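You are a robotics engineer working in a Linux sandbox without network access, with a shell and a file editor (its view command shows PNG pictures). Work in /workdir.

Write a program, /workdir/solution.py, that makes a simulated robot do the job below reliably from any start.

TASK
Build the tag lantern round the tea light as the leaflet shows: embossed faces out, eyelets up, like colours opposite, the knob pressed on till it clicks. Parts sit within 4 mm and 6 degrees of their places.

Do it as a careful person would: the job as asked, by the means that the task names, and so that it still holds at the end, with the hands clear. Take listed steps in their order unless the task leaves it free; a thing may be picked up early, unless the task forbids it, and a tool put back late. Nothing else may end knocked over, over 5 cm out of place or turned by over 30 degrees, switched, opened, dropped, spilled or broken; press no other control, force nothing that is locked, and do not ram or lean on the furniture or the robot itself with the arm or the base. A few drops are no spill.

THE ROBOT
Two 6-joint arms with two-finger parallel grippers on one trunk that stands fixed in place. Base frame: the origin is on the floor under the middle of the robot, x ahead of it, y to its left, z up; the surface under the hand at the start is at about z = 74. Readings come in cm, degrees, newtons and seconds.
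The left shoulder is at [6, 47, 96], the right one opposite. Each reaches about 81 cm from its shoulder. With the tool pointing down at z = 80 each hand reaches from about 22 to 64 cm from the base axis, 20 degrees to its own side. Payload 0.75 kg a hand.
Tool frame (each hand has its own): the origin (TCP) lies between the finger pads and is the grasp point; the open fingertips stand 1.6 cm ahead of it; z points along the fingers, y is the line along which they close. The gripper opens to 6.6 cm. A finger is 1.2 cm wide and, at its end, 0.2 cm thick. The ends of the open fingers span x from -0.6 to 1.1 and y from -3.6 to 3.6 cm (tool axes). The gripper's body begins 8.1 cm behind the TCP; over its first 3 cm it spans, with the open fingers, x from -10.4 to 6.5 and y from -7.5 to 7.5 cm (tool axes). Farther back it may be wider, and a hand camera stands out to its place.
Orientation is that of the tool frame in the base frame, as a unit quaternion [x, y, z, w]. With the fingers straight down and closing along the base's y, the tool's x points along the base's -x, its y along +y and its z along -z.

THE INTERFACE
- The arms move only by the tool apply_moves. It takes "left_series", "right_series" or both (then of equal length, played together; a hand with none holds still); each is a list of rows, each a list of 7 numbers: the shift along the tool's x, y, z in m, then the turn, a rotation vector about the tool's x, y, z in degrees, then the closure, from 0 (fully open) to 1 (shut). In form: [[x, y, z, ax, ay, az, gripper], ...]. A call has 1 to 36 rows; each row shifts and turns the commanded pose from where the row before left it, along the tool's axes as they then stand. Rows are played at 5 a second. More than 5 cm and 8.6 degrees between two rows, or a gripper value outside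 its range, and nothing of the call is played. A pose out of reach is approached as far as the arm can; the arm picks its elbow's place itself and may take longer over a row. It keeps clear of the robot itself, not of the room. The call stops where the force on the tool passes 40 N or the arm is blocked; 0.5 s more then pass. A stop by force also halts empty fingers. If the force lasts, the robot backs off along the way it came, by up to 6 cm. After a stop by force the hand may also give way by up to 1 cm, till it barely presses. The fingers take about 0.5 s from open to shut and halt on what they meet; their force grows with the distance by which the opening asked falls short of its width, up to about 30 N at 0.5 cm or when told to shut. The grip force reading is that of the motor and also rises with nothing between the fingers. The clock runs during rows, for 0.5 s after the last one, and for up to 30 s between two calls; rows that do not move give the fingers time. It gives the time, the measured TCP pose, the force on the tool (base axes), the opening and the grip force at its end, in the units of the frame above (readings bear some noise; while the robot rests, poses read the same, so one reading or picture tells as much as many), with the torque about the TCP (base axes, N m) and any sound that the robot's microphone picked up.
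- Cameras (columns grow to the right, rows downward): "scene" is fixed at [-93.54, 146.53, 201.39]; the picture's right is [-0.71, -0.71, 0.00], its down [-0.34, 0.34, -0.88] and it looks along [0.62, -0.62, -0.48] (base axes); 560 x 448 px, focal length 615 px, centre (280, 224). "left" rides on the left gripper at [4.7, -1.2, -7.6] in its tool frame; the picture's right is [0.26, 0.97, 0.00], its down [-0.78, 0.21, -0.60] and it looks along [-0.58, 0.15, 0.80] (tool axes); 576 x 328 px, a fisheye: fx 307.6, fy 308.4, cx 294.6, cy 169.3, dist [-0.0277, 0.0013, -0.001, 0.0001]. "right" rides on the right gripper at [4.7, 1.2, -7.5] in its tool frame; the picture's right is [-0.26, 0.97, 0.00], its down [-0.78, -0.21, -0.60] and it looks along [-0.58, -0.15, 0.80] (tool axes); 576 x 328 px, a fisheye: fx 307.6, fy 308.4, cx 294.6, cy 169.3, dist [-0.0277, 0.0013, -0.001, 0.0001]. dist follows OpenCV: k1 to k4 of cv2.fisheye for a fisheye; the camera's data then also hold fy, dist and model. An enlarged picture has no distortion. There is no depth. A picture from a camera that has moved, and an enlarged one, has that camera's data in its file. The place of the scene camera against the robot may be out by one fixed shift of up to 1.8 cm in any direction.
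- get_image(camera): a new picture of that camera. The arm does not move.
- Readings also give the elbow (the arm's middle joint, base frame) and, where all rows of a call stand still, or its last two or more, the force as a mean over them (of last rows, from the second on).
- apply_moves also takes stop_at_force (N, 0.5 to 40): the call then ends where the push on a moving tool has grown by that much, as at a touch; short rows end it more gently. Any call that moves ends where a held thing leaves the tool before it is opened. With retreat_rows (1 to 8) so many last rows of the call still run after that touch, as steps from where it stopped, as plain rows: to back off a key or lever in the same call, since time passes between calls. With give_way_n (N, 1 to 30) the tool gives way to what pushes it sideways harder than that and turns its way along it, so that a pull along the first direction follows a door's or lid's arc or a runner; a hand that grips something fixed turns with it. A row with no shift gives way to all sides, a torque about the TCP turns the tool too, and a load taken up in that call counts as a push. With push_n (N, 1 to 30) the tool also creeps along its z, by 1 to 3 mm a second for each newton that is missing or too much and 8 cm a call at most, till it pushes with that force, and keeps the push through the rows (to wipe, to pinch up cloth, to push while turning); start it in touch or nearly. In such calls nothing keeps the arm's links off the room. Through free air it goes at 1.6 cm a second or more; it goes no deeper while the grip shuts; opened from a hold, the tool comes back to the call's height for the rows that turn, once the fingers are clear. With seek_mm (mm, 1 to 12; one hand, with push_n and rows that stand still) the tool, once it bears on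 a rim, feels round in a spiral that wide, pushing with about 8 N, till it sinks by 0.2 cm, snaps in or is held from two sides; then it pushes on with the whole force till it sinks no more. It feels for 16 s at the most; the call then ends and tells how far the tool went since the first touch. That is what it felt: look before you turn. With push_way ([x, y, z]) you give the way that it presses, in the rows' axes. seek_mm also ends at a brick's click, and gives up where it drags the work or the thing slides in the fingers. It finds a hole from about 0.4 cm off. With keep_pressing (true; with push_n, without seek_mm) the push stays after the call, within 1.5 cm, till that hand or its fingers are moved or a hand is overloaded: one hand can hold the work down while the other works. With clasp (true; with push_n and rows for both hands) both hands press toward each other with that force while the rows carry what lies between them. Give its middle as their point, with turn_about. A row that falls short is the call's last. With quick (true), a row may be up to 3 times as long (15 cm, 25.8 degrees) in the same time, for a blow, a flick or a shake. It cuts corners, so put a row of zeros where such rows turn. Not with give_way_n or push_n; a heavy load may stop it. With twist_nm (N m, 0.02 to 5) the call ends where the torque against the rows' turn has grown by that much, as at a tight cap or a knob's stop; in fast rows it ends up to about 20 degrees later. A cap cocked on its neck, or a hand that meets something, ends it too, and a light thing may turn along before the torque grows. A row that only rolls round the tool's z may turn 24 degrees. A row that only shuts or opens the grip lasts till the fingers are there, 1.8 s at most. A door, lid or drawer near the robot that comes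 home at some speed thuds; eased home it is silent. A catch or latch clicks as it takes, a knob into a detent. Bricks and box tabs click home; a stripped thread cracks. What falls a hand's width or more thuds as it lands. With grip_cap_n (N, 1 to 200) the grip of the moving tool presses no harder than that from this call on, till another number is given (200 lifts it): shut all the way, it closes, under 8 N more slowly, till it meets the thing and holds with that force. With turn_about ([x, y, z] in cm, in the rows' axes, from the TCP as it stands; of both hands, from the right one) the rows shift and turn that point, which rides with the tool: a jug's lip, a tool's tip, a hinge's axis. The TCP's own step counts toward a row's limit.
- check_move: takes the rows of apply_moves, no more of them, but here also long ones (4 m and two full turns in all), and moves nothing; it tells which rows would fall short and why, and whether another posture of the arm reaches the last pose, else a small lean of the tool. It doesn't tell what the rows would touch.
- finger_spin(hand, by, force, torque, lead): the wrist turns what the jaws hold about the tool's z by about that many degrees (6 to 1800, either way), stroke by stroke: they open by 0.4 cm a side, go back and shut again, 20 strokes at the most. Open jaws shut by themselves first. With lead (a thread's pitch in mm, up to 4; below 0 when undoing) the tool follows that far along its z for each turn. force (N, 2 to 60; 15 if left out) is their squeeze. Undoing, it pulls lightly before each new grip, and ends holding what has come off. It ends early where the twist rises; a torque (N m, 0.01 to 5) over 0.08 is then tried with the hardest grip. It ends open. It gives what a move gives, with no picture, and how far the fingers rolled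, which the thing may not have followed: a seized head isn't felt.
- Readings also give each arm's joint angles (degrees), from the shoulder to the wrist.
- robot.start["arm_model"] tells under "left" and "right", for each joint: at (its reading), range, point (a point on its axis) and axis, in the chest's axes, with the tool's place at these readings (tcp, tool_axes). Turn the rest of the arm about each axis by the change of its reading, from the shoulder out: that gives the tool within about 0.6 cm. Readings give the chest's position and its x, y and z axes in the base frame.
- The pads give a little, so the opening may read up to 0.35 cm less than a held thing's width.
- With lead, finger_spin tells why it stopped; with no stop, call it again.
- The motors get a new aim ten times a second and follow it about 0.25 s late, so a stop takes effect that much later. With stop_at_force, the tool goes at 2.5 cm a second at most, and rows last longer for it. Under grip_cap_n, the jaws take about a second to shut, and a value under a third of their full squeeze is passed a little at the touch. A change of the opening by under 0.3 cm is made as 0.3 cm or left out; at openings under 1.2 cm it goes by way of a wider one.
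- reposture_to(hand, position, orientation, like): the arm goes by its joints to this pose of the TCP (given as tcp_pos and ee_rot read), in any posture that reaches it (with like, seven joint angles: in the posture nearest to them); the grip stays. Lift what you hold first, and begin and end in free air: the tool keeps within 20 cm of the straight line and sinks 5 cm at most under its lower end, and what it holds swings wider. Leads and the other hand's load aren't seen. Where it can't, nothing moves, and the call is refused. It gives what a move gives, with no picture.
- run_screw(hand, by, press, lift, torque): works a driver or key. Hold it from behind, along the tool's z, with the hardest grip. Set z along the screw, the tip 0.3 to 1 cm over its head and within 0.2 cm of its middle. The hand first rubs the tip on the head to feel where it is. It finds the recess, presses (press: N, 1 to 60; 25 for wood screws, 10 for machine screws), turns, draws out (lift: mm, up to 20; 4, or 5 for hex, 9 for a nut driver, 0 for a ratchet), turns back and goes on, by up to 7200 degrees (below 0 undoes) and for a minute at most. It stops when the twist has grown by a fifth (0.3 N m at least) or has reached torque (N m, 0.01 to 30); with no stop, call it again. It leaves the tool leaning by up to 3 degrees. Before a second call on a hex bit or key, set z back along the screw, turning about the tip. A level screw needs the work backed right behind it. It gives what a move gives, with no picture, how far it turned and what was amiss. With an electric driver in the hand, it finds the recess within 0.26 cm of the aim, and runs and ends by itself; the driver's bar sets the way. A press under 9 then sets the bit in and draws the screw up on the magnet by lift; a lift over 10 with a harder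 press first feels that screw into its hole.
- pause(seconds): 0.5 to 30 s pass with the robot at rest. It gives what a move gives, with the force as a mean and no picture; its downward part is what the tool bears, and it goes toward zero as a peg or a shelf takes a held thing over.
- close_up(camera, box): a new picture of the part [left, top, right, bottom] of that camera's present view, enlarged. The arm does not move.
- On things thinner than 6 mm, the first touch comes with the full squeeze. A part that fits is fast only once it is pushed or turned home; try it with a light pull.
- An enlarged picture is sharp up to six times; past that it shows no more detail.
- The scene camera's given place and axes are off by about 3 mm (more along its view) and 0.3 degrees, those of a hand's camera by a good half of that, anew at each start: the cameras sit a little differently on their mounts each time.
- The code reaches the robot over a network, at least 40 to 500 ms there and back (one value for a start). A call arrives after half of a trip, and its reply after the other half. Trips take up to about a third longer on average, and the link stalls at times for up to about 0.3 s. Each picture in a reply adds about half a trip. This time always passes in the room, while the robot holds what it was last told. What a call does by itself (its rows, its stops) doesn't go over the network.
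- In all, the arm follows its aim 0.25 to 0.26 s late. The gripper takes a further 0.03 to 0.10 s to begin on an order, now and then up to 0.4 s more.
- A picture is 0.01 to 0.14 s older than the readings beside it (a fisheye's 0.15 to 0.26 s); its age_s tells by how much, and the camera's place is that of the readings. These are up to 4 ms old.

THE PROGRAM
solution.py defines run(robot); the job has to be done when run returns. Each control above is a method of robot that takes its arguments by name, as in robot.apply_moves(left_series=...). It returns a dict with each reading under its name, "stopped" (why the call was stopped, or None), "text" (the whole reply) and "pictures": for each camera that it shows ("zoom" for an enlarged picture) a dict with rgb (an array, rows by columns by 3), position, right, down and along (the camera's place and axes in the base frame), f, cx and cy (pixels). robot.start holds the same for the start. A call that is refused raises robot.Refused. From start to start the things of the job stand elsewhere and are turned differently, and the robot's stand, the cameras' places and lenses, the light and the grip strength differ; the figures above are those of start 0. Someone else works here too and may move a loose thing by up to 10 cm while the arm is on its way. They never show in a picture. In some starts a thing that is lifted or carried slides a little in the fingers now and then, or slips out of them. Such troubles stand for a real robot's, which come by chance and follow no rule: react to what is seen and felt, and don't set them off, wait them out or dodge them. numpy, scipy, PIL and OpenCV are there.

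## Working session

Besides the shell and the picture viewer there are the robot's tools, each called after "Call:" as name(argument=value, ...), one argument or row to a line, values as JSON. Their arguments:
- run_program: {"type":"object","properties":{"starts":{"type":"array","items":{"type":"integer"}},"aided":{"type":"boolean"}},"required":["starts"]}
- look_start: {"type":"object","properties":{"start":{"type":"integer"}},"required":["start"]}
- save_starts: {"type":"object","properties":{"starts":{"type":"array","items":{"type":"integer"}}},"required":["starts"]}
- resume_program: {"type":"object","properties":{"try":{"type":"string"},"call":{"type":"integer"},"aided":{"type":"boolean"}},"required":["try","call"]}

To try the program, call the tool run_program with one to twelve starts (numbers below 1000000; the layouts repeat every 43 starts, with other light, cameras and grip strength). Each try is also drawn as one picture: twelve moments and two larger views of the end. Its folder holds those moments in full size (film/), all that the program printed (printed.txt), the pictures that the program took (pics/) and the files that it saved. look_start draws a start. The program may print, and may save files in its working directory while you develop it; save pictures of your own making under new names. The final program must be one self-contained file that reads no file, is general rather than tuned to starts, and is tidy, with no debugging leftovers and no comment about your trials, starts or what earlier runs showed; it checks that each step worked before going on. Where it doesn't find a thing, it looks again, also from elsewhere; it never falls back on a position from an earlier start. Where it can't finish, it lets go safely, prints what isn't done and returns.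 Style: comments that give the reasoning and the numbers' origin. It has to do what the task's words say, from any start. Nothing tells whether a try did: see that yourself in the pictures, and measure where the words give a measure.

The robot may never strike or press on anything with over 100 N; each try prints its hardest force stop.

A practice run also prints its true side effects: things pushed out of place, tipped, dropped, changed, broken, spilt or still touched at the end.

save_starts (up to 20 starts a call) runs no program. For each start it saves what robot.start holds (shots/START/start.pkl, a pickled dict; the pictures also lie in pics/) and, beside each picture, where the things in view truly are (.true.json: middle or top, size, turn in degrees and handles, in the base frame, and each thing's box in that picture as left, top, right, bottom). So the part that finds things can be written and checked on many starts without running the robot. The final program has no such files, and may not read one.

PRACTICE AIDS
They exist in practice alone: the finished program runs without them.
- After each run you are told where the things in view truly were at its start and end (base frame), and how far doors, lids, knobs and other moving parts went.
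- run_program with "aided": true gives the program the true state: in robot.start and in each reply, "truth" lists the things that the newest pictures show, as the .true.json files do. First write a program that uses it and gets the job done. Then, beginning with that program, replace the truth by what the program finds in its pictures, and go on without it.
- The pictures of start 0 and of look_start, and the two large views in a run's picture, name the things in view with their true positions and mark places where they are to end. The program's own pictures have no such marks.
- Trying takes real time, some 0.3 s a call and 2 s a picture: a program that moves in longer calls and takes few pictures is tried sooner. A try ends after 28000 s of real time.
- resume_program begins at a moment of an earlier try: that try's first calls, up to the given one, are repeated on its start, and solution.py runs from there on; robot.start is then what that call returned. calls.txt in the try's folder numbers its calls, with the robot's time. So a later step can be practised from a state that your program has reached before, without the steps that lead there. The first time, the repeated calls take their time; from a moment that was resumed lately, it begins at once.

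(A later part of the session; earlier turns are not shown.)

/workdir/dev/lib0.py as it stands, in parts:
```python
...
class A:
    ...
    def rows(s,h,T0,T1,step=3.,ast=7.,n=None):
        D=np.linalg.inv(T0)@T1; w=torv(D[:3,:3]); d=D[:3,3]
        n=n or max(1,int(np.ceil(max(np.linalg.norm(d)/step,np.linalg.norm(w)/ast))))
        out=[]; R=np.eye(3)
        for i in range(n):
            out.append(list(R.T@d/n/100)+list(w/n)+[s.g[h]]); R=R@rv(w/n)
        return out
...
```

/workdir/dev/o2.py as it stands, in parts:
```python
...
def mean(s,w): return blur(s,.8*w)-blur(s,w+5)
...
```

Call:
run_program(
  starts=[32,33,34,35,36,37,38,39,40,41,42],
  aided=false,
)

```text
start 32: the program ran to its end; ended at 1472 s after 778 calls; force stops 0; side effects: none; picture: runs/053_start32/film.png
truly, at the start (base frame, cm): lantern foot middle [39.0, -8.6, 75.1], turned -64.0 degrees; battery tea light middle [40.8, 19.5, 76.6], turned -94.0 degrees; grooved post middle [56.6, 30.5, 81.5], turned -91.0 degrees; grooved post middle [56.5, 24.5, 81.5], turned -91.0 degrees; grooved post middle [56.4, 18.5, 81.5], turned -91.0 degrees; grooved post middle [56.2, 12.5, 81.5], turned -91.0 degrees; pink pierced tag middle [47.4, -27.9, 80.2], turned -84.0 degrees; teal pierced tag middle [48.5, -38.8, 80.2], turned -84.0 degrees; pink pierced tag middle [54.5, -38.2, 80.2], turned -84.0 degrees; teal pierced tag middle [53.4, -27.3, 80.2], turned -84.0 degrees; lantern top frame middle [46.1, 36.5, 75.4], turned -116.0 degrees; copper roof middle [40.2, -22.4, 77.4], turned -162.0 degrees; lantern tag board middle [44.0, -33.7, 75.5], turned -84.0 degrees; inking leaflet middle [68.1, 86.0, 85.3], turned -90.0 degrees
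truly, at the end (base frame, cm): lantern foot middle [35.0, -5.3, 75.1], turned -80.0 degrees; grooved post middle [31.3, -2.7, 81.3], turned -171.0 degrees; grooved post middle [37.6, -1.7, 81.3], turned -170.0 degrees; grooved post middle [32.4, -9.0, 81.3], turned -171.0 degrees; grooved post middle [38.6, -7.9, 81.3], turned -170.0 degrees; teal pierced tag middle [35.5, -8.5, 81.6], turned 9.0 degrees; pink pierced tag middle [31.9, -5.8, 81.6], turned -81.0 degrees; teal pierced tag middle [34.4, -2.2, 81.6], turned -171.0 degrees; lantern top frame middle [35.0, -5.3, 87.7], turned -171.0 degrees; copper roof middle [34.9, -5.4, 90.0], turned -81.0 degrees; roof knob middle [34.9, -5.4, 92.9], turned -145.0 degrees; lantern tag board middle [43.8, -33.7, 75.5], turned -84.0 degrees; lantern post board middle [47.6, 21.8, 75.1], turned -92.0 degrees
The lantern is built.

start 33: the program ran to its end; ended at 1213 s after 756 calls; force stops 0; side effects: none; picture: runs/053_start33/film.png
truly, at the start (base frame, cm): lantern foot middle [37.4, -1.1, 75.1], turned -10.0 degrees; battery tea light middle [30.2, 21.2, 76.6], turned -158.0 degrees; grooved post middle [49.5, 35.2, 81.5], turned -88.0 degrees; grooved post middle [49.7, 29.2, 81.5], turned -88.0 degrees; grooved post middle [50.0, 23.2, 81.5], turned -88.0 degrees; grooved post middle [50.2, 17.2, 81.5], turned -88.0 degrees; pink pierced tag middle [44.2, -21.3, 80.2], turned -88.0 degrees; teal pierced tag middle [44.6, -32.3, 80.2], turned -88.0 degrees; pink pierced tag middle [50.6, -32.1, 80.2], turned -88.0 degrees; teal pierced tag middle [50.2, -21.1, 80.2], turned -88.0 degrees; lantern top frame middle [36.9, 34.8, 76.0], turned -94.0 degrees; copper roof middle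 [30.1, -16.3, 77.5], turned -85.0 degrees; roof knob middle [46.3, -37.7, 75.9], turned -8.0 degrees; lantern tag board middle [40.4, -26.9, 75.5], turned -88.0 degrees; lantern post board middle [41.3, 25.8, 75.1], turned -88.0 degrees; lantern leaflet middle [68.7, -3.1, 87.3], turned -85.0 degrees
truly, at the end (base frame, cm): lantern foot middle [34.2, -4.6, 75.1], turned 9.0 degrees; battery tea light middle [34.2, -4.7, 77.5], turned -147.0 degrees; grooved post middle [30.5, -2.0, 81.3], turned -171.0 degrees; grooved post middle [36.8, -1.0, 81.3], turned -171.0 degrees; grooved post middle [31.5, -8.3, 81.3], turned -171.0 degrees; grooved post middle [37.8, -7.2, 81.3], turned -171.0 degrees; teal pierced tag middle [34.7, -7.8, 81.6], turned 9.0 degrees; pink pierced tag middle [31.1, -5.1, 81.6], turned -81.0 degrees; teal pierced tag middle [33.7, -1.5, 81.6], turned -171.0 degrees; lantern top frame middle [34.2, -4.6, 87.7], turned -81.0 degrees; copper roof middle [34.2, -4.6, 90.0], turned -171.0 degrees; roof knob middle [34.2, -4.6, 92.9], turned 64.0 degrees; lantern tag board middle [40.1, -27.0, 75.5], turned -88.0 degrees; lantern post board middle [40.8, 25.7, 75.1], turned -88.0 degrees
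The lantern is built.

start 34: the program ran to its end; ended at 1243 s after 832 calls; force stops 0; side effects: none; picture: runs/053_start34/film.png
truly, at the start (base frame, cm): lantern foot middle [39.5, -2.6, 75.1], turned -34.0 degrees; battery tea light middle [41.4, 20.3, 76.6], turned 13.0 degrees; grooved post middle [56.2, 26.2, 81.5], turned -91.0 degrees; grooved post middle [56.1, 20.2, 81.5], turned -91.0 degrees; grooved post middle [56.0, 14.2, 81.5], turned -91.0 degrees; pink pierced tag middle [48.9, -21.0, 80.2], turned -96.0 degrees; teal pierced tag middle [47.8, -32.0, 80.2], turned -96.0 degrees; pink pierced tag middle [53.7, -32.6, 80.2], turned -96.0 degrees; teal pierced tag middle [54.9, -21.6, 80.2], turned -96.0 degrees; lantern top frame middle [44.8, 31.1, 76.1], turned 72.0 degrees; copper roof middle [35.3, -37.8, 77.4], turned -170.0 degrees; roof knob middle [43.8, -42.7, 75.1], turned 100.0 degrees; lantern tag board middle [44.3, -26.1, 75.5], turned -96.0 degrees; lantern post board middle [47.7, 23.3, 75.1], turned -91.0 degrees
truly, at the end (base frame, cm): lantern foot middle [35.6, -5.9, 75.1], turned 10.0 degrees; grooved post middle [32.0, -3.3, 81.3], turned -170.0 degrees; grooved post middle [38.2, -2.2, 81.3], turned -170.0 degrees; grooved post middle [33.0, -9.5, 81.3], turned -170.0 degrees; grooved post middle [39.2, -8.4, 81.3], turned -170.0 degrees; pink pierced tag middle [32.5, -6.4, 81.6], turned -81.0 degrees; teal pierced tag middle [36.2, -9.0, 81.6], turned 9.0 degrees; teal pierced tag middle [35.1, -2.8, 81.6], turned -170.0 degrees; lantern top frame middle [35.6, -5.9, 87.7], turned -170.0 degrees; copper roof middle [35.7, -5.9, 90.0], turned -170.0 degrees; roof knob middle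 [35.7, -5.9, 92.9], turned 137.0 degrees; lantern tag board middle [44.1, -26.1, 75.5], turned -96.0 degrees; lantern post board middle [47.4, 23.2, 75.1], turned -91.0 degrees
tag: the tag isn't where it should be; trying again
The lantern is built.

start 35: the program ran to its end; ended at 1166 s after 731 calls; force stops 0; side effects: none; picture: runs/053_start35/film.png
truly, at the start (base frame, cm): lantern foot middle [53.0, 1.7, 75.1], turned -7.0 degrees; battery tea light middle [48.5, 21.5, 76.6], turned -44.0 degrees; grooved post middle [56.1, 32.9, 81.5], turned -96.0 degrees; grooved post middle [55.5, 27.0, 81.5], turned -96.0 degrees; grooved post middle [54.9, 21.0, 81.5], turned -96.0 degrees; grooved post middle [54.3, 15.0, 81.5], turned -96.0 degrees; pink pierced tag middle [48.0, -20.2, 80.2], turned -91.0 degrees; teal pierced tag middle [47.9, -31.2, 80.2], turned -91.0 degrees; pink pierced tag middle [53.9, -31.3, 80.2], turned -91.0 degrees; teal pierced tag middle [54.0, -20.3, 80.2], turned -91.0 degrees; lantern top frame middle [46.0, 31.7, 76.1], turned -24.0 degrees; copper roof middle [34.7, -15.2, 77.5], turned 159.0 degrees; roof knob middle [48.4, -37.1, 75.9], turned 85.0 degrees; lantern tag board middle [44.0, -25.7, 75.5], turned -91.0 degrees; inking leaflet middle [68.1, 91.0, 85.3], turned -90.0 degrees
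truly, at the end (base frame, cm): lantern foot middle [34.9, -5.5, 75.1], turned 7.0 degrees; battery tea light middle [34.9, -5.4, 77.5], turned -87.0 degrees; grooved post middle [31.4, -2.7, 81.3], turned -173.0 degrees; grooved post middle [37.7, -2.0, 81.3], turned -173.0 degrees; grooved post middle [32.2, -9.0, 81.3], turned -173.0 degrees; grooved post middle [38.5, -8.2, 81.3], turned -172.0 degrees; teal pierced tag middle [35.3, -8.6, 81.6], turned 8.0 degrees; pink pierced tag middle [31.8, -5.9, 81.6], turned -83.0 degrees; lantern top frame middle [35.0, -5.5, 87.7], turned -173.0 degrees; copper roof middle [35.0, -5.5, 90.0], turned 98.0 degrees; roof knob middle [35.0, -5.5, 92.9], turned -145.0 degrees; lantern tag board middle [43.8, -25.8, 75.5], turned -90.0 degrees; lantern post board middle [46.4, 25.0, 75.1], turned -96.0 degrees
The lantern is built.

start 36: the program ran to its end; ended at 1207 s after 751 calls; force stops 0; side effects: none; picture: runs/053_start36/film.png
truly, at the start (base frame, cm): lantern foot middle [39.0, -2.7, 75.1], turned -20.0 degrees; battery tea light middle [41.7, 14.6, 76.6], turned 79.0 degrees; grooved post middle [52.3, 34.9, 81.5], turned -90.0 degrees; grooved post middle [52.3, 28.9, 81.5], turned -90.0 degrees; grooved post middle [52.3, 22.9, 81.5], turned -90.0 degrees; grooved post middle [52.3, 16.9, 81.5], turned -90.0 degrees; pink pierced tag middle [49.5, -21.6, 80.2], turned -92.0 degrees; teal pierced tag middle [49.2, -32.6, 80.2], turned -92.0 degrees; pink pierced tag middle [55.2, -32.8, 80.2], turned -92.0 degrees; teal pierced tag middle [55.5, -21.8, 80.2], turned -92.0 degrees; lantern top frame middle [44.7, 31.6, 75.9], turned -82.0 degrees; copper roof middle [33.0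, -18.6, 77.4], turned 165.0 degrees; roof knob middle [48.8, -38.5, 75.9], turned 88.0 degrees; lantern tag board middle [45.4, -27.0, 75.5], turned -92.0 degrees; lantern post board middle [43.8, 26.0, 75.1], turned -90.0 degrees
truly, at the end (base frame, cm): lantern foot middle [35.0, -5.1, 75.1], turned 10.0 degrees; grooved post middle [31.3, -2.5, 81.3], turned -170.0 degrees; grooved post middle [37.5, -1.4, 81.3], turned -170.0 degrees; grooved post middle [32.5, -8.7, 81.3], turned -170.0 degrees; grooved post middle [38.7, -7.6, 81.3], turned -170.0 degrees; teal pierced tag middle [35.6, -8.2, 81.6], turned 10.0 degrees; pink pierced tag middle [31.9, -5.6, 81.6], turned -79.0 degrees; teal pierced tag middle [34.4, -1.9, 81.6], turned -170.0 degrees; lantern top frame middle [35.0, -5.1, 87.7], turned -170.0 degrees; copper roof middle [35.0, -5.2, 90.0], turned -170.0 degrees; roof knob middle [35.0, -5.2, 92.9], turned 102.0 degrees; lantern tag board middle [44.8, -27.0, 75.5], turned -92.0 degrees; lantern post board middle [43.5, 25.9, 75.1], turned -90.0 degrees
The lantern is built.

start 37: the program ran to its end; ended at 1157 s after 808 calls; force stops 0; side effects: none; picture: runs/053_start37/film.png
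truly, at the start (base frame, cm): lantern foot middle [52.4, -9.2, 75.1], turned 79.0 degrees; battery tea light middle [39.7, 12.3, 76.6], turned -19.0 degrees; grooved post middle [56.5, 29.0, 81.5], turned -92.0 degrees; grooved post middle [56.3, 23.0, 81.5], turned -92.0 degrees; grooved post middle [56.1, 17.0, 81.5], turned -92.0 degrees; grooved post middle [55.9, 11.0, 81.5], turned -92.0 degrees; pink pierced tag middle [49.0, -28.0, 80.2], turned -90.0 degrees; teal pierced tag middle [49.0, -39.0, 80.2], turned -90.0 degrees; pink pierced tag middle [55.0, -39.0, 80.2], turned -90.0 degrees; teal pierced tag middle [55.0, -28.0, 80.2], turned -90.0 degrees; lantern top frame middle [42.8, 32.4, 75.8], turned -25.0 degrees; copper roof middle [35.2, -22.9, 77.5], turned -55.0 degrees; roof knob middle [50.6, -44.5, 75.9], turned -36.0 degrees; lantern tag board middle [45.0, -33.5, 75.5], turned -90.0 degrees; inking leaflet middle [68.1, 86.0, 85.3], turned -90.0 degrees
truly, at the end (base frame, cm): lantern foot middle [35.1, -6.1, 75.1], turned 101.0 degrees; grooved post middle [31.4, -3.5, 81.3], turned -169.0 degrees; grooved post middle [37.6, -2.3, 81.3], turned -169.0 degrees; grooved post middle [32.5, -9.7, 81.3], turned -169.0 degrees; grooved post middle [38.8, -8.6, 81.3], turned -169.0 degrees; teal pierced tag middle [35.7, -9.1, 81.6], turned 11.0 degrees; pink pierced tag middle [32.0, -6.6, 81.6], turned -79.0 degrees; teal pierced tag middle [34.5, -2.9, 81.6], turned -169.0 degrees; lantern top frame middle [35.1, -6.1, 87.7], turned -79.0 degrees; copper roof middle [35.2, -6.1, 90.0], turned -79.0 degrees; roof knob middle [35.2, -6.1, 92.9], turned 87.0 degrees; lantern tag board middle [44.6, -33.5, 75.5], turned -90.0 degrees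; lantern post board middle [47.5, 20.3, 75.1], turned -92.0 degrees
The lantern is built.

start 38: the program ran to its end; ended at 1320 s after 805 calls; force stops 0; side effects: none; picture: runs/053_start38/film.png
truly, at the start (base frame, cm): lantern foot middle [52.3, -1.5, 75.1], turned -61.0 degrees; battery tea light middle [48.0, 12.1, 76.3], turned -74.0 degrees; grooved post middle [54.8, 35.2, 81.5], turned -91.0 degrees; grooved post middle [54.7, 29.2, 81.5], turned -91.0 degrees; grooved post middle [54.6, 23.2, 81.5], turned -91.0 degrees; grooved post middle [54.5, 17.2, 81.5], turned -91.0 degrees; pink pierced tag middle [48.3, -20.9, 80.2], turned -93.0 degrees; teal pierced tag middle [47.8, -31.9, 80.2], turned -93.0 degrees; pink pierced tag middle [53.8, -32.2, 80.2], turned -93.0 degrees; teal pierced tag middle [54.3, -21.2, 80.2], turned -93.0 degrees; lantern top frame middle [41.6, 40.8, 75.4], turned -174.0 degrees; copper roof middle [32.5, -38.4, 77.4], turned 163.0 degrees; roof knob middle [48.5, -37.9, 75.9], turned 59.0 degrees; lantern tag board middle [44.0, -26.2, 75.5], turned -93.0 degrees; lantern post board middle [46.2, 26.3, 75.1], turned -91.0 degrees
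truly, at the end (base frame, cm): lantern foot middle [35.2, -5.0, 75.1], turned -80.0 degrees; grooved post middle [31.5, -2.4, 81.3], turned -170.0 degrees; grooved post middle [37.7, -1.3, 81.3], turned -170.0 degrees; grooved post middle [32.6, -8.6, 81.3], turned -170.0 degrees; grooved post middle [38.8, -7.5, 81.3], turned -170.0 degrees; teal pierced tag middle [35.8, -8.1, 81.6], turned 10.0 degrees; pink pierced tag middle [32.0, -5.5, 81.6], turned -80.0 degrees; teal pierced tag middle [34.6, -1.8, 81.6], turned -170.0 degrees; lantern top frame middle [35.2, -5.0, 87.7], turned 10.0 degrees; copper roof middle [35.1, -5.0, 90.0], turned -170.0 degrees; roof knob middle [35.1, -5.0, 92.9], turned 36.0 degrees; lantern tag board middle [43.7, -26.2, 75.5], turned -93.0 degrees; lantern post board middle [45.7, 26.2, 75.1], turned -91.0 degrees
frame: the frame has slipped out of the fingers; trying again
The lantern is built.

start 39: the program ran to its end; ended at 1177 s after 795 calls; force stops 0; side effects: none; picture: runs/053_start39/film.png
truly, at the start (base frame, cm): lantern foot middle [47.0, 2.3, 75.1], turned -7.0 degrees; battery tea light middle [36.4, 15.1, 76.6], turned -149.0 degrees; grooved post middle [51.1, 34.5, 81.5], turned -98.0 degrees; grooved post middle [50.3, 28.5, 81.5], turned -98.0 degrees; grooved post middle [49.4, 22.6, 81.5], turned -98.0 degrees; grooved post middle [48.6, 16.6, 81.5], turned -98.0 degrees; pink pierced tag middle [44.0, -23.0, 80.2], turned -90.0 degrees; teal pierced tag middle [44.0, -34.0, 80.2], turned -90.0 degrees; pink pierced tag middle [50.0, -34.0, 80.2], turned -90.0 degrees; teal pierced tag middle [50.0, -23.0, 80.2], turned -90.0 degrees; lantern top frame middle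 [43.1, 40.0, 75.6], turned 118.0 degrees; copper roof middle [31.8, -13.9, 77.0], turned 2.0 degrees; roof knob middle [35.7, -46.9, 75.0], turned 180.0 degrees; lantern tag board middle [40.0, -28.5, 75.5], turned -90.0 degrees; lantern post board middle [41.4, 26.8, 75.1], turned -98.0 degrees
truly, at the end (base frame, cm): lantern foot middle [35.2, -5.8, 75.1], turned 9.0 degrees; battery tea light middle [35.3, -5.9, 77.5], turned -152.0 degrees; grooved post middle [31.6, -3.2, 81.3], turned -171.0 degrees; grooved post middle [37.9, -2.2, 81.3], turned -171.0 degrees; grooved post middle [32.6, -9.4, 81.3], turned -172.0 degrees; grooved post middle [38.9, -8.5, 81.3], turned -171.0 degrees; pink pierced tag middle [38.4, -5.4, 81.6], turned 99.0 degrees; teal pierced tag middle [35.8, -9.0, 81.6], turned 9.0 degrees; pink pierced tag middle [32.2, -6.3, 81.6], turned -81.0 degrees; teal pierced tag middle [34.8, -2.8, 81.6], turned -171.0 degrees; lantern top frame middle [35.3, -5.9, 87.7], turned 9.0 degrees; copper roof middle [35.2, -6.0, 90.0], turned -81.0 degrees; roof knob middle [35.2, -6.0, 92.9], turned -111.0 degrees; lantern tag board middle [39.9, -28.5, 75.5], turned -90.0 degrees; lantern post board middle [41.1, 26.7, 75.1], turned -99.0 degrees
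The lantern is built.

start 40: the program ran to its end; ended at 1123 s after 769 calls; force stops 0; side effects: none; picture: runs/053_start40/film.png
truly, at the start (base frame, cm): lantern foot middle [47.3, -4.5, 75.1], turned 146.0 degrees; battery tea light middle [47.5, 22.7, 76.6], turned -26.0 degrees; grooved post middle [58.5, 33.4, 81.5], turned -98.0 degrees; grooved post middle [57.7, 27.4, 81.5], turned -98.0 degrees; grooved post middle [56.8, 21.5, 81.5], turned -98.0 degrees; grooved post middle [56.0, 15.6, 81.5], turned -98.0 degrees; pink pierced tag middle [49.0, -23.0, 80.2], turned -90.0 degrees; teal pierced tag middle [49.0, -34.0, 80.2], turned -90.0 degrees; pink pierced tag middle [55.0, -34.0, 80.2], turned -90.0 degrees; teal pierced tag middle [55.0, -23.0, 80.2], turned -90.0 degrees; lantern top frame middle [47.5, 40.5, 75.5], turned 111.0 degrees; copper roof middle [30.6, -26.4, 77.1], turned 154.0 degrees; roof knob middle [42.3, -33.0, 75.9], turned 117.0 degrees; lantern tag board middle [45.0, -28.5, 75.5], turned -90.0 degrees
truly, at the end (base frame, cm): lantern foot middle [35.5, -6.1, 75.1], turned -171.0 degrees; grooved post middle [31.9, -3.5, 81.3], turned -171.0 degrees; grooved post middle [38.1, -2.4, 81.3], turned -171.0 degrees; grooved post middle [32.8, -9.7, 81.3], turned -171.0 degrees; grooved post middle [39.1, -8.7, 81.3], turned -171.0 degrees; teal pierced tag middle [36.0, -9.1, 81.6], turned 9.0 degrees; pink pierced tag middle [32.4, -6.6, 81.6], turned -81.0 degrees; lantern top frame middle [35.5, -6.1, 87.7], turned -171.0 degrees; copper roof middle [35.4, -6.2, 90.0], turned -81.0 degrees; roof knob middle [35.4, -6.2, 92.9], turned 119.0 degrees; lantern tag board middle [44.8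, -28.3, 75.5], turned -90.0 degrees; lantern post board middle [48.5, 25.8, 75.1], turned -99.0 degrees
knob: the knob isn't where it should be; trying again
The lantern is built.

start 41: the program ran to its end; ended at 1038 s after 692 calls; force stops 0; side effects: none; picture: runs/053_start41/film.png
truly, at the start (base frame, cm): lantern foot middle [38.2, -5.4, 75.1], turned -31.0 degrees; battery tea light middle [41.7, 13.4, 76.6], turned -118.0 degrees; grooved post middle [53.2, 30.7, 81.5], turned -75.0 degrees; grooved post middle [54.7, 24.9, 81.5], turned -75.0 degrees; grooved post middle [56.3, 19.1, 81.5], turned -75.0 degrees; grooved post middle [57.8, 13.3, 81.5], turned -75.0 degrees; pink pierced tag middle [46.5, -21.8, 80.2], turned -88.0 degrees; teal pierced tag middle [46.9, -32.8, 80.2], turned -88.0 degrees; pink pierced tag middle [52.9, -32.5, 80.2], turned -88.0 degrees; teal pierced tag middle [52.5, -21.5, 80.2], turned -88.0 degrees; lantern top frame middle [38.0, 30.2, 75.6], turned -80.0 degrees; copper roof middle [34.9, -28.7, 77.5], turned 84.0 degrees; roof knob middle [47.1, -42.4, 75.1], turned -34.0 degrees; lantern post board middle [47.3, 19.8, 75.1], turned -75.0 degrees; lantern tag board middle [42.7, -27.4, 75.5], turned -88.0 degrees
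truly, at the end (base frame, cm): lantern foot middle [35.1, -6.2, 75.1], turned 11.0 degrees; grooved post middle [31.3, -3.7, 81.3], turned -169.0 degrees; grooved post middle [37.6, -2.5, 81.3], turned -169.0 degrees; grooved post middle [32.6, -9.9, 81.3], turned -169.0 degrees; grooved post middle [38.8, -8.7, 81.3], turned -169.0 degrees; teal pierced tag middle [35.7, -9.3, 81.6], turned 11.0 degrees; pink pierced tag middle [31.9, -6.8, 81.6], turned -79.0 degrees; lantern top frame middle [35.1, -6.2, 87.7], turned 101.0 degrees; copper roof middle [35.1, -6.1, 90.0], turned 101.0 degrees; roof knob middle [35.1, -6.1, 92.9], turned -115.0 degrees; lantern tag board middle [42.2, -27.4, 75.5], turned -89.0 degrees; lantern post board middle [47.0, 19.7, 75.1], turned -75.0 degrees
The lantern is built.

start 42: the program ran to its end; ended at 1415 s after 772 calls; force stops 0; side effects: none; picture: runs/053_start42/film.png
truly, at the start (base frame, cm): lantern foot middle [51.3, -8.1, 75.1], turned -70.0 degrees; battery tea light middle [35.0, 13.9, 76.6], turned -128.0 degrees; grooved post middle [52.9, 28.0, 81.5], turned -95.0 degrees; grooved post middle [52.4, 22.0, 81.5], turned -95.0 degrees; grooved post middle [51.8, 16.1, 81.5], turned -95.0 degrees; grooved post middle [51.3, 10.1, 81.5], turned -95.0 degrees; pink pierced tag middle [49.6, -27.2, 80.2], turned -90.0 degrees; teal pierced tag middle [49.6, -38.2, 80.2], turned -90.0 degrees; pink pierced tag middle [55.6, -38.2, 80.2], turned -90.0 degrees; teal pierced tag middle [55.6, -27.2, 80.2], turned -90.0 degrees; lantern top frame middle [41.4, 27.9, 75.9], turned -104.0 degrees; copper roof middle [31.0, -20.7, 77.1], turned -21.0 degrees; roof knob middle [45.6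, -43.3, 75.9], turned 35.0 degrees; lantern tag board middle [45.6, -32.7, 75.5], turned -90.0 degrees; lantern post board middle [43.6, 19.8, 75.1], turned -95.0 degrees
truly, at the end (base frame, cm): lantern foot middle [35.3, -6.3, 75.1], turned -80.0 degrees; battery tea light middle [35.3, -6.4, 77.5], turned -117.0 degrees; grooved post middle [31.6, -3.7, 81.3], turned -171.0 degrees; grooved post middle [37.9, -2.6, 81.3], turned -170.0 degrees; grooved post middle [32.7, -9.9, 81.3], turned -170.0 degrees; grooved post middle [39.0, -8.9, 81.3], turned -170.0 degrees; teal pierced tag middle [35.9, -9.3, 81.6], turned 10.0 degrees; pink pierced tag middle [32.2, -6.8, 81.6], turned -80.0 degrees; teal pierced tag middle [34.8, -3.2, 81.6], turned -170.0 degrees; lantern top frame middle [35.4, -6.3, 87.7], turned 10.0 degrees; copper roof middle [35.3, -6.4, 90.0], turned 100.0 degrees; roof knob middle [35.3, -6.4, 92.9], turned 98.0 degrees; lantern tag board middle [45.2, -32.7, 75.5], turned -91.0 degrees; lantern post board middle [43.2, 19.8, 75.1], turned -96.0 degrees
The lantern is built.
```

View /workdir/runs/053_start38/film.png

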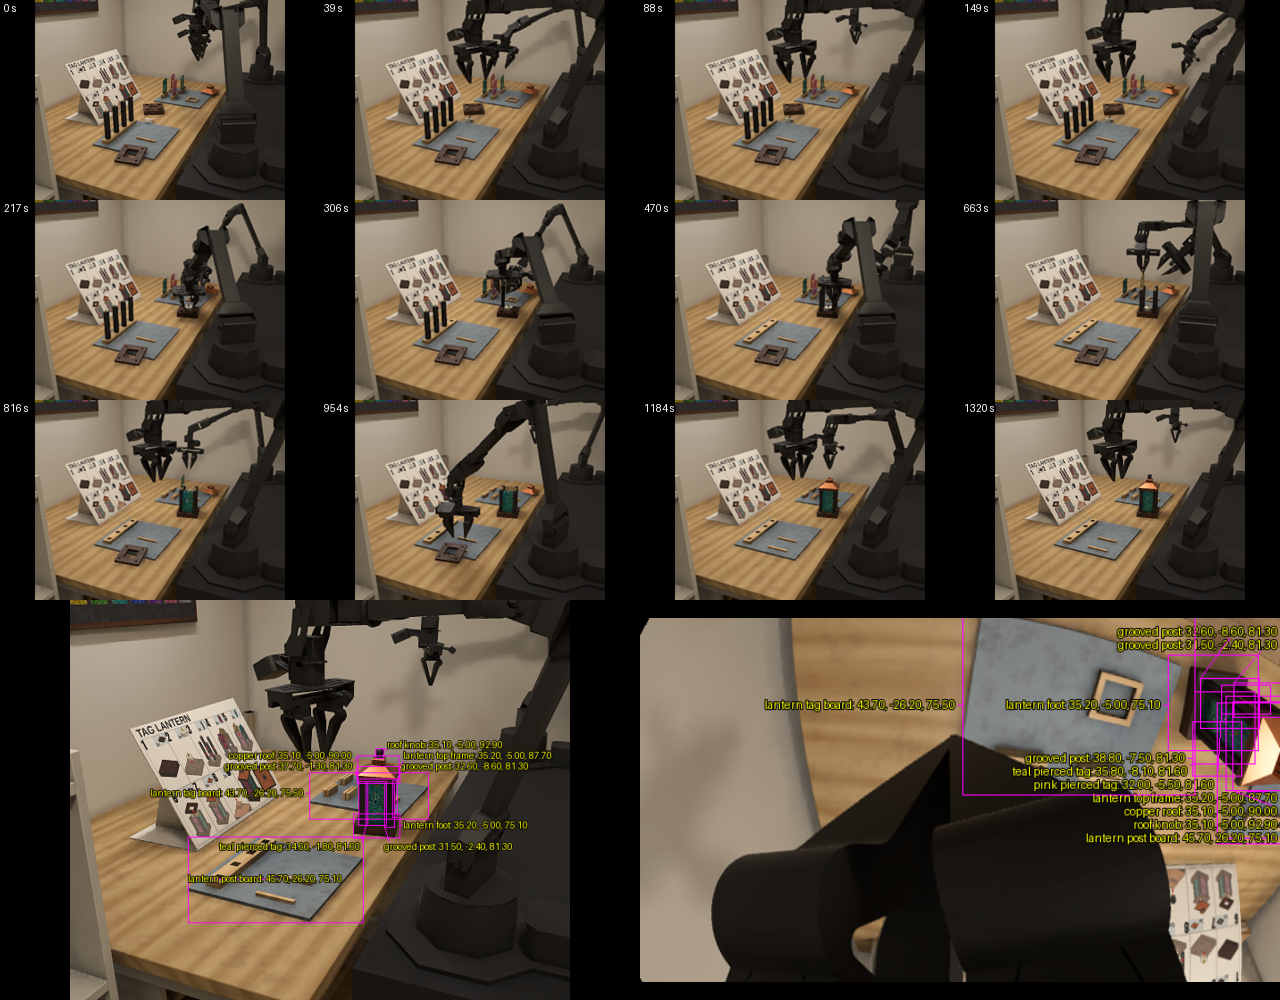

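```bash
cd /workdir && ls runs/053_start38 runs/053_start38/film; ls runs/053_start38/pics | tail -5; ls runs/053_start38/pics | wc -l; for s in 32 33 34 35 36 37 38 39 40 41 42; do echo "== $s"; grep -ciE "click|snap" runs/053_start$s/calls.txt; tail -4 runs/053_start$s/calls.txt | cut -c1-200; done; cat mont.py
```

```text
runs/053_start38:
calls.txt
film
film.png
pics
printed.txt
solution.py

runs/053_start38/film:
00_0s.png
01_39s.png
02_88s.png
03_149s.png
04_217s.png
05_306s.png
06_470s.png
07_663s.png
08_816s.png
09_954s.png
10_1184s.png
11_1320s.png
846_zoom.png
848_zoom.json
848_zoom.png
849_zoom.json
849_zoom.png
586
== 32
0
775 1461.5 s apply_moves
776 1463.8 s apply_moves
777 1469.9 s apply_moves
778 1471.5 s apply_moves
== 33
0
753 1203.2 s apply_moves
754 1205.3 s apply_moves
755 1211.2 s apply_moves
756 1212.5 s apply_moves
== 34
0
829 1234.2 s apply_moves
830 1236.2 s apply_moves
831 1241.8 s apply_moves
832 1243.0 s apply_moves
== 35
0
728 1157.3 s apply_moves
729 1159.3 s apply_moves
730 1165.1 s apply_moves
731 1166.3 s apply_moves
== 36
0
748 1197.3 s apply_moves
749 1199.4 s apply_moves
750 1205.2 s apply_moves
751 1206.5 s apply_moves
== 37
0
805 1148.6 s apply_moves
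806 1150.5 s apply_moves
807 1156.1 s apply_moves
808 1157.3 s apply_moves
== 38
0
802 1310.9 s apply_moves
803 1313.0 s apply_moves
804 1318.9 s apply_moves
805 1320.2 s apply_moves
== 39
0
792 1168.6 s apply_moves
793 1170.6 s apply_moves
794 1176.2 s apply_moves
795 1177.3 s apply_moves
== 40
0
766 1113.9 s apply_moves
767 1115.9 s apply_moves
768 1121.5 s apply_moves
769 1122.6 s apply_moves
== 41
0
689 1029.4 s apply_moves
690 1031.3 s apply_moves
691 1037.0 s apply_moves
692 1038.1 s apply_moves
== 42
0
769 1405.0 s apply_moves
770 1407.2 s apply_moves
771 1412.9 s apply_moves
772 1414.3 s apply_moves
import sys, cv2, numpy as np
# usage: mont.py out cols scale files...
out, cols, sc = sys.argv[1], int(sys.argv[2]), float(sys.argv[3])
ims=[cv2.imread(f) for f in sys.argv[4:]]
ims=[cv2.resize(i,None,fx=sc,fy=sc,interpolation=cv2.INTER_AREA if sc<1 else cv2.INTER_CUBIC) for i in ims]
h=max(i.shape[0] for i in ims); w=max(i.shape[1] for i in ims)
rows=(len(ims)+cols-1)//cols
M=np.zeros((rows*h,cols*w,3),np.uint8)
for k,i in enumerate(ims):
    r,c=divmod(k,cols); M[r*h:r*h+i.shape[0],c*w:c*w+i.shape[1]]=i
    cv2.putText(M,sys.argv[4+k].split('/')[-1][:-4],(c*w+3,r*h+12),0,0.4,(0,255,255),1)
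cv2.imwrite(out,M)
```

```bash
cd /workdir && mkdir -p chk && cat > chk/ends.py <<'EOF'
import sys, glob, json, cv2, numpy as np
run=sys.argv[1]
tiles=[]
for d in sorted(glob.glob(f'runs/{run}_start*'), key=lambda d:int(d.split('start')[1])):
    f=sorted(glob.glob(d+'/film/*.png'))[-1]
    im=cv2.imread(f)
    h,w=im.shape[:2]
    c=im[int(h*0.30):int(h*0.66), int(w*0.50):int(w*0.74)]
    c=cv2.resize(c,None,fx=320/c.shape[0],fy=320/c.shape[0],interpolation=cv2.INTER_CUBIC)
    cv2.putText(c,d.split('start')[1],(4,16),0,0.6,(0,255,255),2)
    tiles.append(c)
cols=6
h=max(t.shape[0] for t in tiles); w=max(t.shape[1] for t in tiles)
M=np.zeros((h*((len(tiles)+cols-1)//cols),w*cols,3),np.uint8)
for k,t in enumerate(tiles):
    r,c=divmod(k,cols); M[r*h:r*h+t.shape[0],c*w:c*w+t.shape[1]]=t
cv2.imwrite(f'chk/ends_{run}.png',M); print(M.shape)
EOF
python chk/ends.py 053; cat runs/053_start38/pics/849_zoom.json | head -30
```

```text
(640, 2040, 3)
{"position": [31.66, -7.97, 104.04], "right": [-0.7202, 0.6932, -0.0284], "down": [0.5318, 0.5779, 0.6191], "along": [0.4455, 0.4308, -0.7848], "f": 1691.9, "cx": 321.5, "cy": 720.2, "age_s": 0.152}
```

View /workdir/chk/ends_053.png

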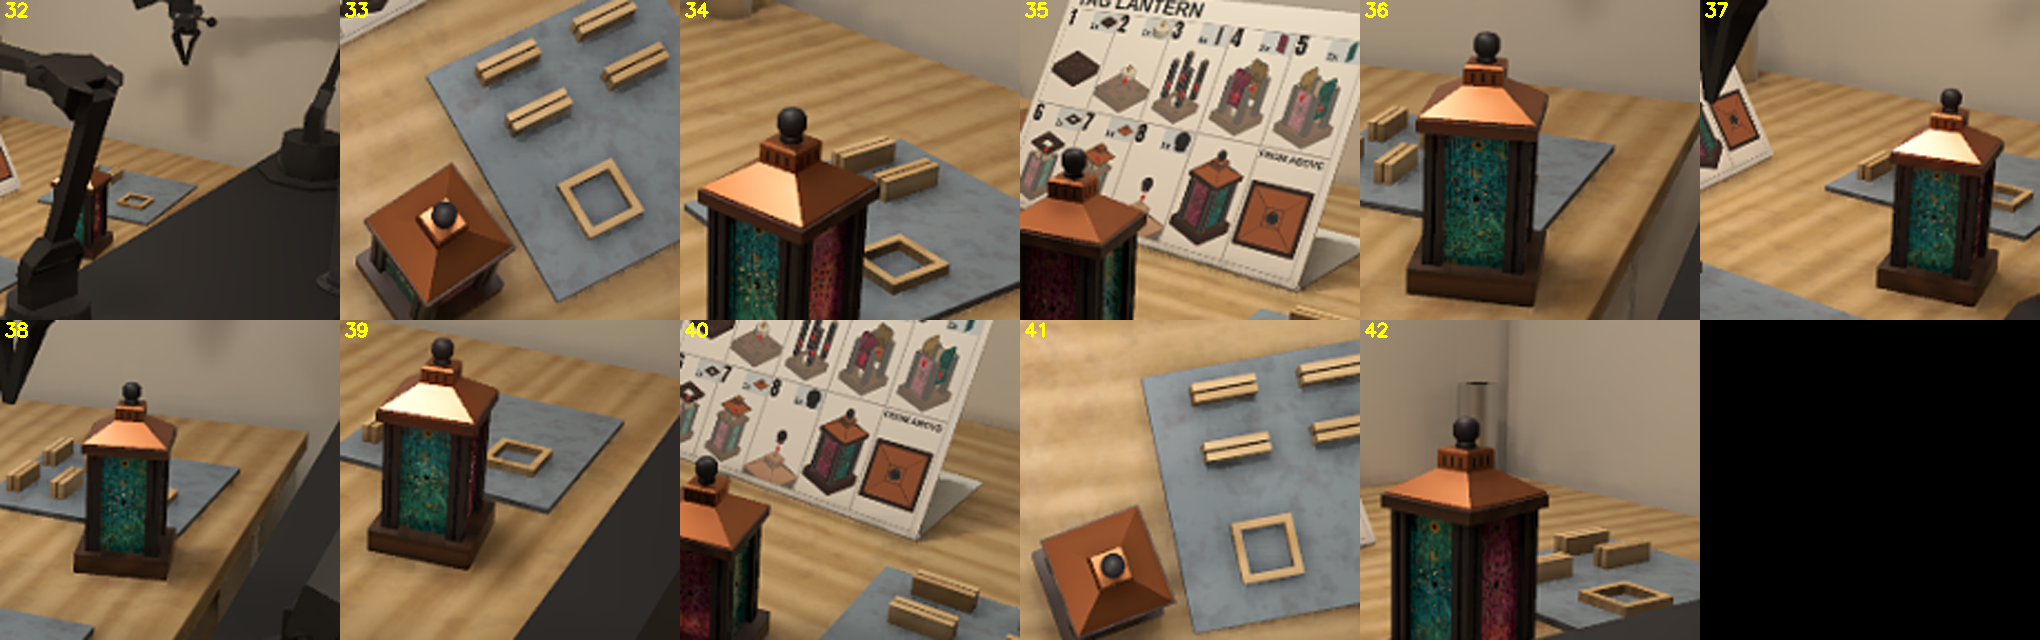

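```bash
cd /workdir && cat > chk/inside.py <<'EOF'
import sys, glob, json, cv2, numpy as np, re
run=sys.argv[1]
feet={int(a.split(':')[0]):tuple(map(float,a.split(':')[1].split(','))) for a in sys.argv[2:]}
tiles=[]
for s,(fx,fy) in feet.items():
    d=f'runs/{run}_start{s}'
    cands=[]
    for j in sorted(glob.glob(d+'/pics/*_zoom.json'), key=lambda f:int(f.split('/')[-1].split('_')[0])):
        c=json.load(open(j)); p=np.array(c['position']); R=np.array([c['right'],c['down'],c['along']])
        top=np.array([fx,fy,87.0]); l=R@(top-p)
        if l[2]<5 or np.linalg.norm(l)>28: continue
        im=cv2.imread(j[:-4]+'png'); h,w=im.shape[:2]
        u=l[:2]/l[2]*c['f']+[c['cx'],c['cy']]
        if not(0.15*w<u[0]<0.85*w and 0.1*h<u[1]<0.9*h): continue
        steep=(p[2]-87)/np.linalg.norm(l)
        cands.append((int(j.split('/')[-1].split('_')[0]),steep,j))
    print(s,[(n,round(st,2)) for n,st,_ in cands][-40:])
EOF
python chk/inside.py 053 38:35.2,-5.0 32:35.0,-5.3
```

```text
38 [(699, np.float64(0.25)), (700, np.float64(0.25)), (701, np.float64(0.76)), (702, np.float64(0.76)), (720, np.float64(0.25)), (721, np.float64(0.25)), (722, np.float64(0.81)), (723, np.float64(0.81)), (741, np.float64(0.2)), (742, np.float64(0.2)), (743, np.float64(0.95)), (744, np.float64(0.95)), (746, np.float64(0.2)), (747, np.float64(0.2)), (748, np.float64(0.92)), (749, np.float64(0.92)), (760, np.float64(0.19)), (761, np.float64(0.19)), (762, np.float64(0.94)), (763, np.float64(0.94)), (765, np.float64(0.19)), (766, np.float64(0.19)), (767, np.float64(0.93)), (768, np.float64(0.93)), (776, np.float64(0.19)), (777, np.float64(0.19)), (778, np.float64(0.96)), (779, np.float64(0.96)), (814, np.float64(0.44)), (816, np.float64(0.96)), (817, np.float64(0.96)), (820, np.float64(0.44)), (822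, np.float64(0.96)), (823, np.float64(0.96)), (836, np.float64(0.44)), (838, np.float64(0.97)), (839, np.float64(0.97)), (845, np.float64(0.97)), (846, np.float64(0.97)), (848, np.float64(0.97))]
32 [(628, np.float64(0.59)), (629, np.float64(0.59)), (630, np.float64(0.93)), (647, np.float64(0.25)), (648, np.float64(0.25)), (649, np.float64(0.82)), (650, np.float64(0.82)), (653, np.float64(0.25)), (654, np.float64(0.25)), (655, np.float64(0.84)), (656, np.float64(0.84)), (671, np.float64(0.24)), (672, np.float64(0.24)), (673, np.float64(0.87)), (674, np.float64(0.87)), (695, np.float64(0.19)), (696, np.float64(0.19)), (697, np.float64(0.95)), (698, np.float64(0.95)), (700, np.float64(0.19)), (701, np.float64(0.19)), (702, np.float64(0.94)), (703, np.float64(0.94)), (715, np.float64(0.18)), (716, np.float64(0.18)), (717, np.float64(0.97)), (718, np.float64(0.97)), (751, np.float64(0.96)), (752, np.float64(0.96)), (757, np.float64(0.96)), (758, np.float64(0.96)), (788, np.float64(0.96)), (789, np.float64(0.96)), (794, np.float64(0.96)), (795, np.float64(0.96)), (811, np.float64(0.97)), (812, np.float64(0.97)), (818, np.float64(0.97)), (819, np.float64(0.97)), (821, np.float64(0.96))]
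```

```bash
cd /workdir && cat > chk/inside.py <<'EOF'
import sys, glob, json, cv2, numpy as np, subprocess
run=sys.argv[1]
feet={int(a.split(':')[0]):tuple(map(float,a.split(':')[1].split(','))) for a in sys.argv[2:]}
A,B=[],[]
def tile(im,label):
    k=330/max(im.shape[:2]); im=cv2.resize(im,None,fx=k,fy=k,interpolation=cv2.INTER_AREA)
    t=np.zeros((330,330,3),np.uint8); t[:im.shape[0],:im.shape[1]]=np.clip(im.astype(float)*1.35,0,255)
    cv2.putText(t,label,(4,16),0,0.55,(0,255,255),2); return t
for s,(fx,fy) in feet.items():
    d=f'runs/{run}_start{s}'
    last_light=None; rows=[]
    for j in sorted(glob.glob(d+'/pics/*_zoom.json'), key=lambda f:int(f.split('/')[-1].split('_')[0])):
        c=json.load(open(j)); p=np.array(c['position']); R=np.array([c['right'],c['down'],c['along']])
        im=cv2.imread(j[:-4]+'png'); h,w=im.shape[:2]
        def uv(P):
            l=R@(np.array(P)-p); return l[:2]/max(l[2],1e-3)*c['f']+[c['cx'],c['cy']], l
        u,l=uv([fx,fy,78.0])
        if l[2]<5 or np.linalg.norm(l)>36 or not(0.1*w<u[0]<0.9*w and 0.1*h<u[1]<0.9*h): continue
        r=int(2.2/l[2]*c['f']); patch=im[max(0,int(u[1])-r):int(u[1])+r,max(0,int(u[0])-r):int(u[0])+r].astype(float)
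        white=((patch[...,0]>0.6*patch[...,2])&(patch.min(-1)>95)).mean()
        f=im.astype(float)
        pink=((f[...,1]<0.55*f[...,2])&(f[...,0]>f[...,1])&(f[...,2]>40)).mean()
        teal=((f[...,1]>1.3*f[...,2]+8)).mean()
        rows.append((int(j.split('/')[-1].split('_')[0]),white,pink,teal,j))
    # the last picture that shows the tea light with pink tags but before a teal one covers it
    good=[r for r in rows if r[1]>0.25 and r[2]>0.01]
    n,_,_,_,j=good[-1]
    A.append(tile(cv2.imread(j[:-4]+'png'),f'{s} #{n}'))
cols=6
while len(A)%cols: A.append(np.zeros_like(A[0]))
cv2.imwrite(f'chk/inside_{run}.png',np.vstack([np.hstack(A[i:i+cols]) for i in range(0,len(A),cols)]))
EOF
python chk/inside.py 053 32:35.0,-5.3 33:34.2,-4.6 34:35.6,-5.9 35:34.9,-5.5 36:35.0,-5.1 37:35.1,-6.1 38:35.2,-5.0 39:35.2,-5.8 40:35.5,-6.1 41:35.1,-6.2 42:35.3,-6.3
```

```text
Traceback (most recent call last):
  File "/workdir/chk/inside.py", line 27, in <module>
    n,_,_,_,j=good[-1]
              ~~~~^^^^
IndexError: list index out of range
```

View /workdir/chk/inside_053.png

```text
The path /workdir/chk/inside_053.png does not exist. Please provide a valid path.
```

```bash
cd /workdir && python - <<'EOF'
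import re
s=open('chk/inside.py').read()
s=s.replace("""    good=[r for r in rows if r[1]>0.25 and r[2]>0.01]
    n,_,_,_,j=good[-1]""","""    late=[r for r in rows if r[2]>0.006 and r[0]>0.45*rows[-1][0]]
    good=[r for r in late if r[1]>0.12] or sorted(late,key=lambda r:r[1])
    n,_,_,_,j=good[-1]""")
open('chk/inside.py','w').write(s)
EOF
python chk/inside.py 053 32:35.0,-5.3 33:34.2,-4.6 34:35.6,-5.9 35:34.9,-5.5 36:35.0,-5.1 37:35.1,-6.1 38:35.2,-5.0 39:35.2,-5.8 40:35.5,-6.1 41:35.1,-6.2 42:35.3,-6.3 && ls chk
```

```text
ends.py
ends_053.png
inside.py
inside_053.png
```

View /workdir/chk/inside_053.png

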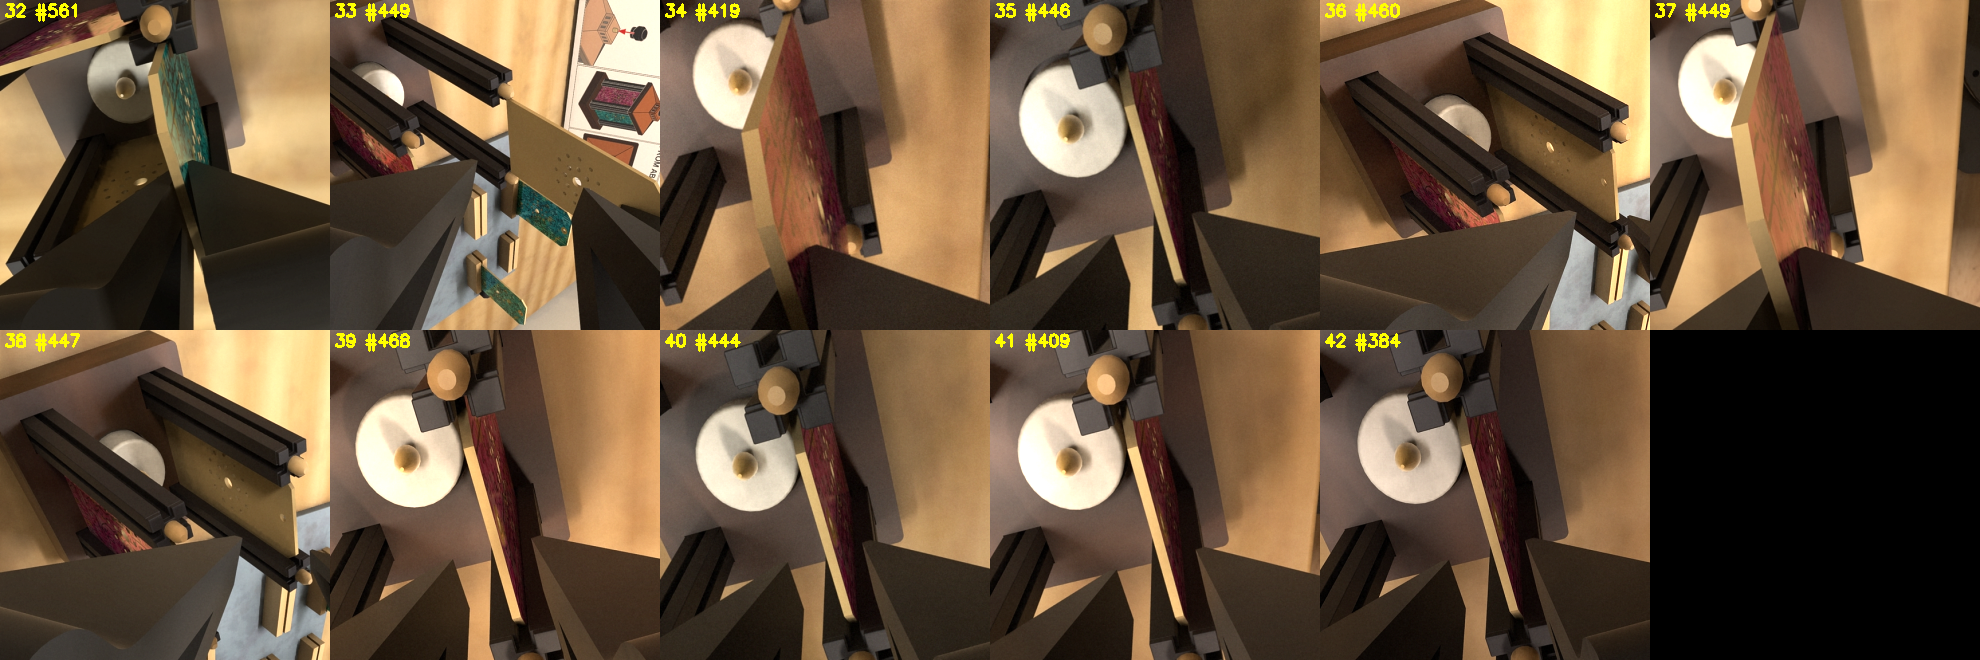

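```bash
cd /workdir && cat > chk/four.py <<'EOF'
import sys, glob, json, cv2, numpy as np
run=sys.argv[1]
feet={int(a.split(':')[0]):tuple(map(float,a.split(':')[1].split(','))) for a in sys.argv[2:]}
A=[]
def tile(im,label):
    k=330/max(im.shape[:2]); im=cv2.resize(im,None,fx=k,fy=k,interpolation=cv2.INTER_AREA)
    t=np.zeros((330,330,3),np.uint8); t[:im.shape[0],:im.shape[1]]=np.clip(255*(im/255.)**0.7,0,255)
    cv2.putText(t,label,(4,16),0,0.55,(0,255,255),2); return t
for s,(fx,fy) in feet.items():
    d=f'runs/{run}_start{s}'; rows=[]
    for j in sorted(glob.glob(d+'/pics/*_zoom.json'), key=lambda f:int(f.split('/')[-1].split('_')[0])):
        c=json.load(open(j)); p=np.array(c['position']); R=np.array([c['right'],c['down'],c['along']])
        l=R@(np.array([fx,fy,87.0])-p)
        if l[2]<5 or np.linalg.norm(l)>36: continue
        rows.append((int(j.split('/')[-1].split('_')[0]),(p[2]-87)/np.linalg.norm(l),j))
    # the frame is watched from a low angle; the last steep side view before that shows the four tags
    first_low=next(i for i,r in enumerate(rows) if 0.1<r[1]<0.33 and r[0]>0.72*rows[-1][0])
    n,_,j=rows[first_low-4]
    A.append(tile(cv2.imread(j[:-4]+'png'),f'{s} #{n}'))
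cols=6
while len(A)%cols: A.append(np.zeros_like(A[0]))
cv2.imwrite(f'chk/four_{run}.png',np.vstack([np.hstack(A[i:i+cols]) for i in range(0,len(A),cols)]))
EOF
python chk/four.py 053 32:35.0,-5.3 33:34.2,-4.6 34:35.6,-5.9 35:34.9,-5.5 36:35.0,-5.1 37:35.1,-6.1 38:35.2,-5.0 39:35.2,-5.8 40:35.5,-6.1 41:35.1,-6.2 42:35.3,-6.3
```

```text
(no output)
```

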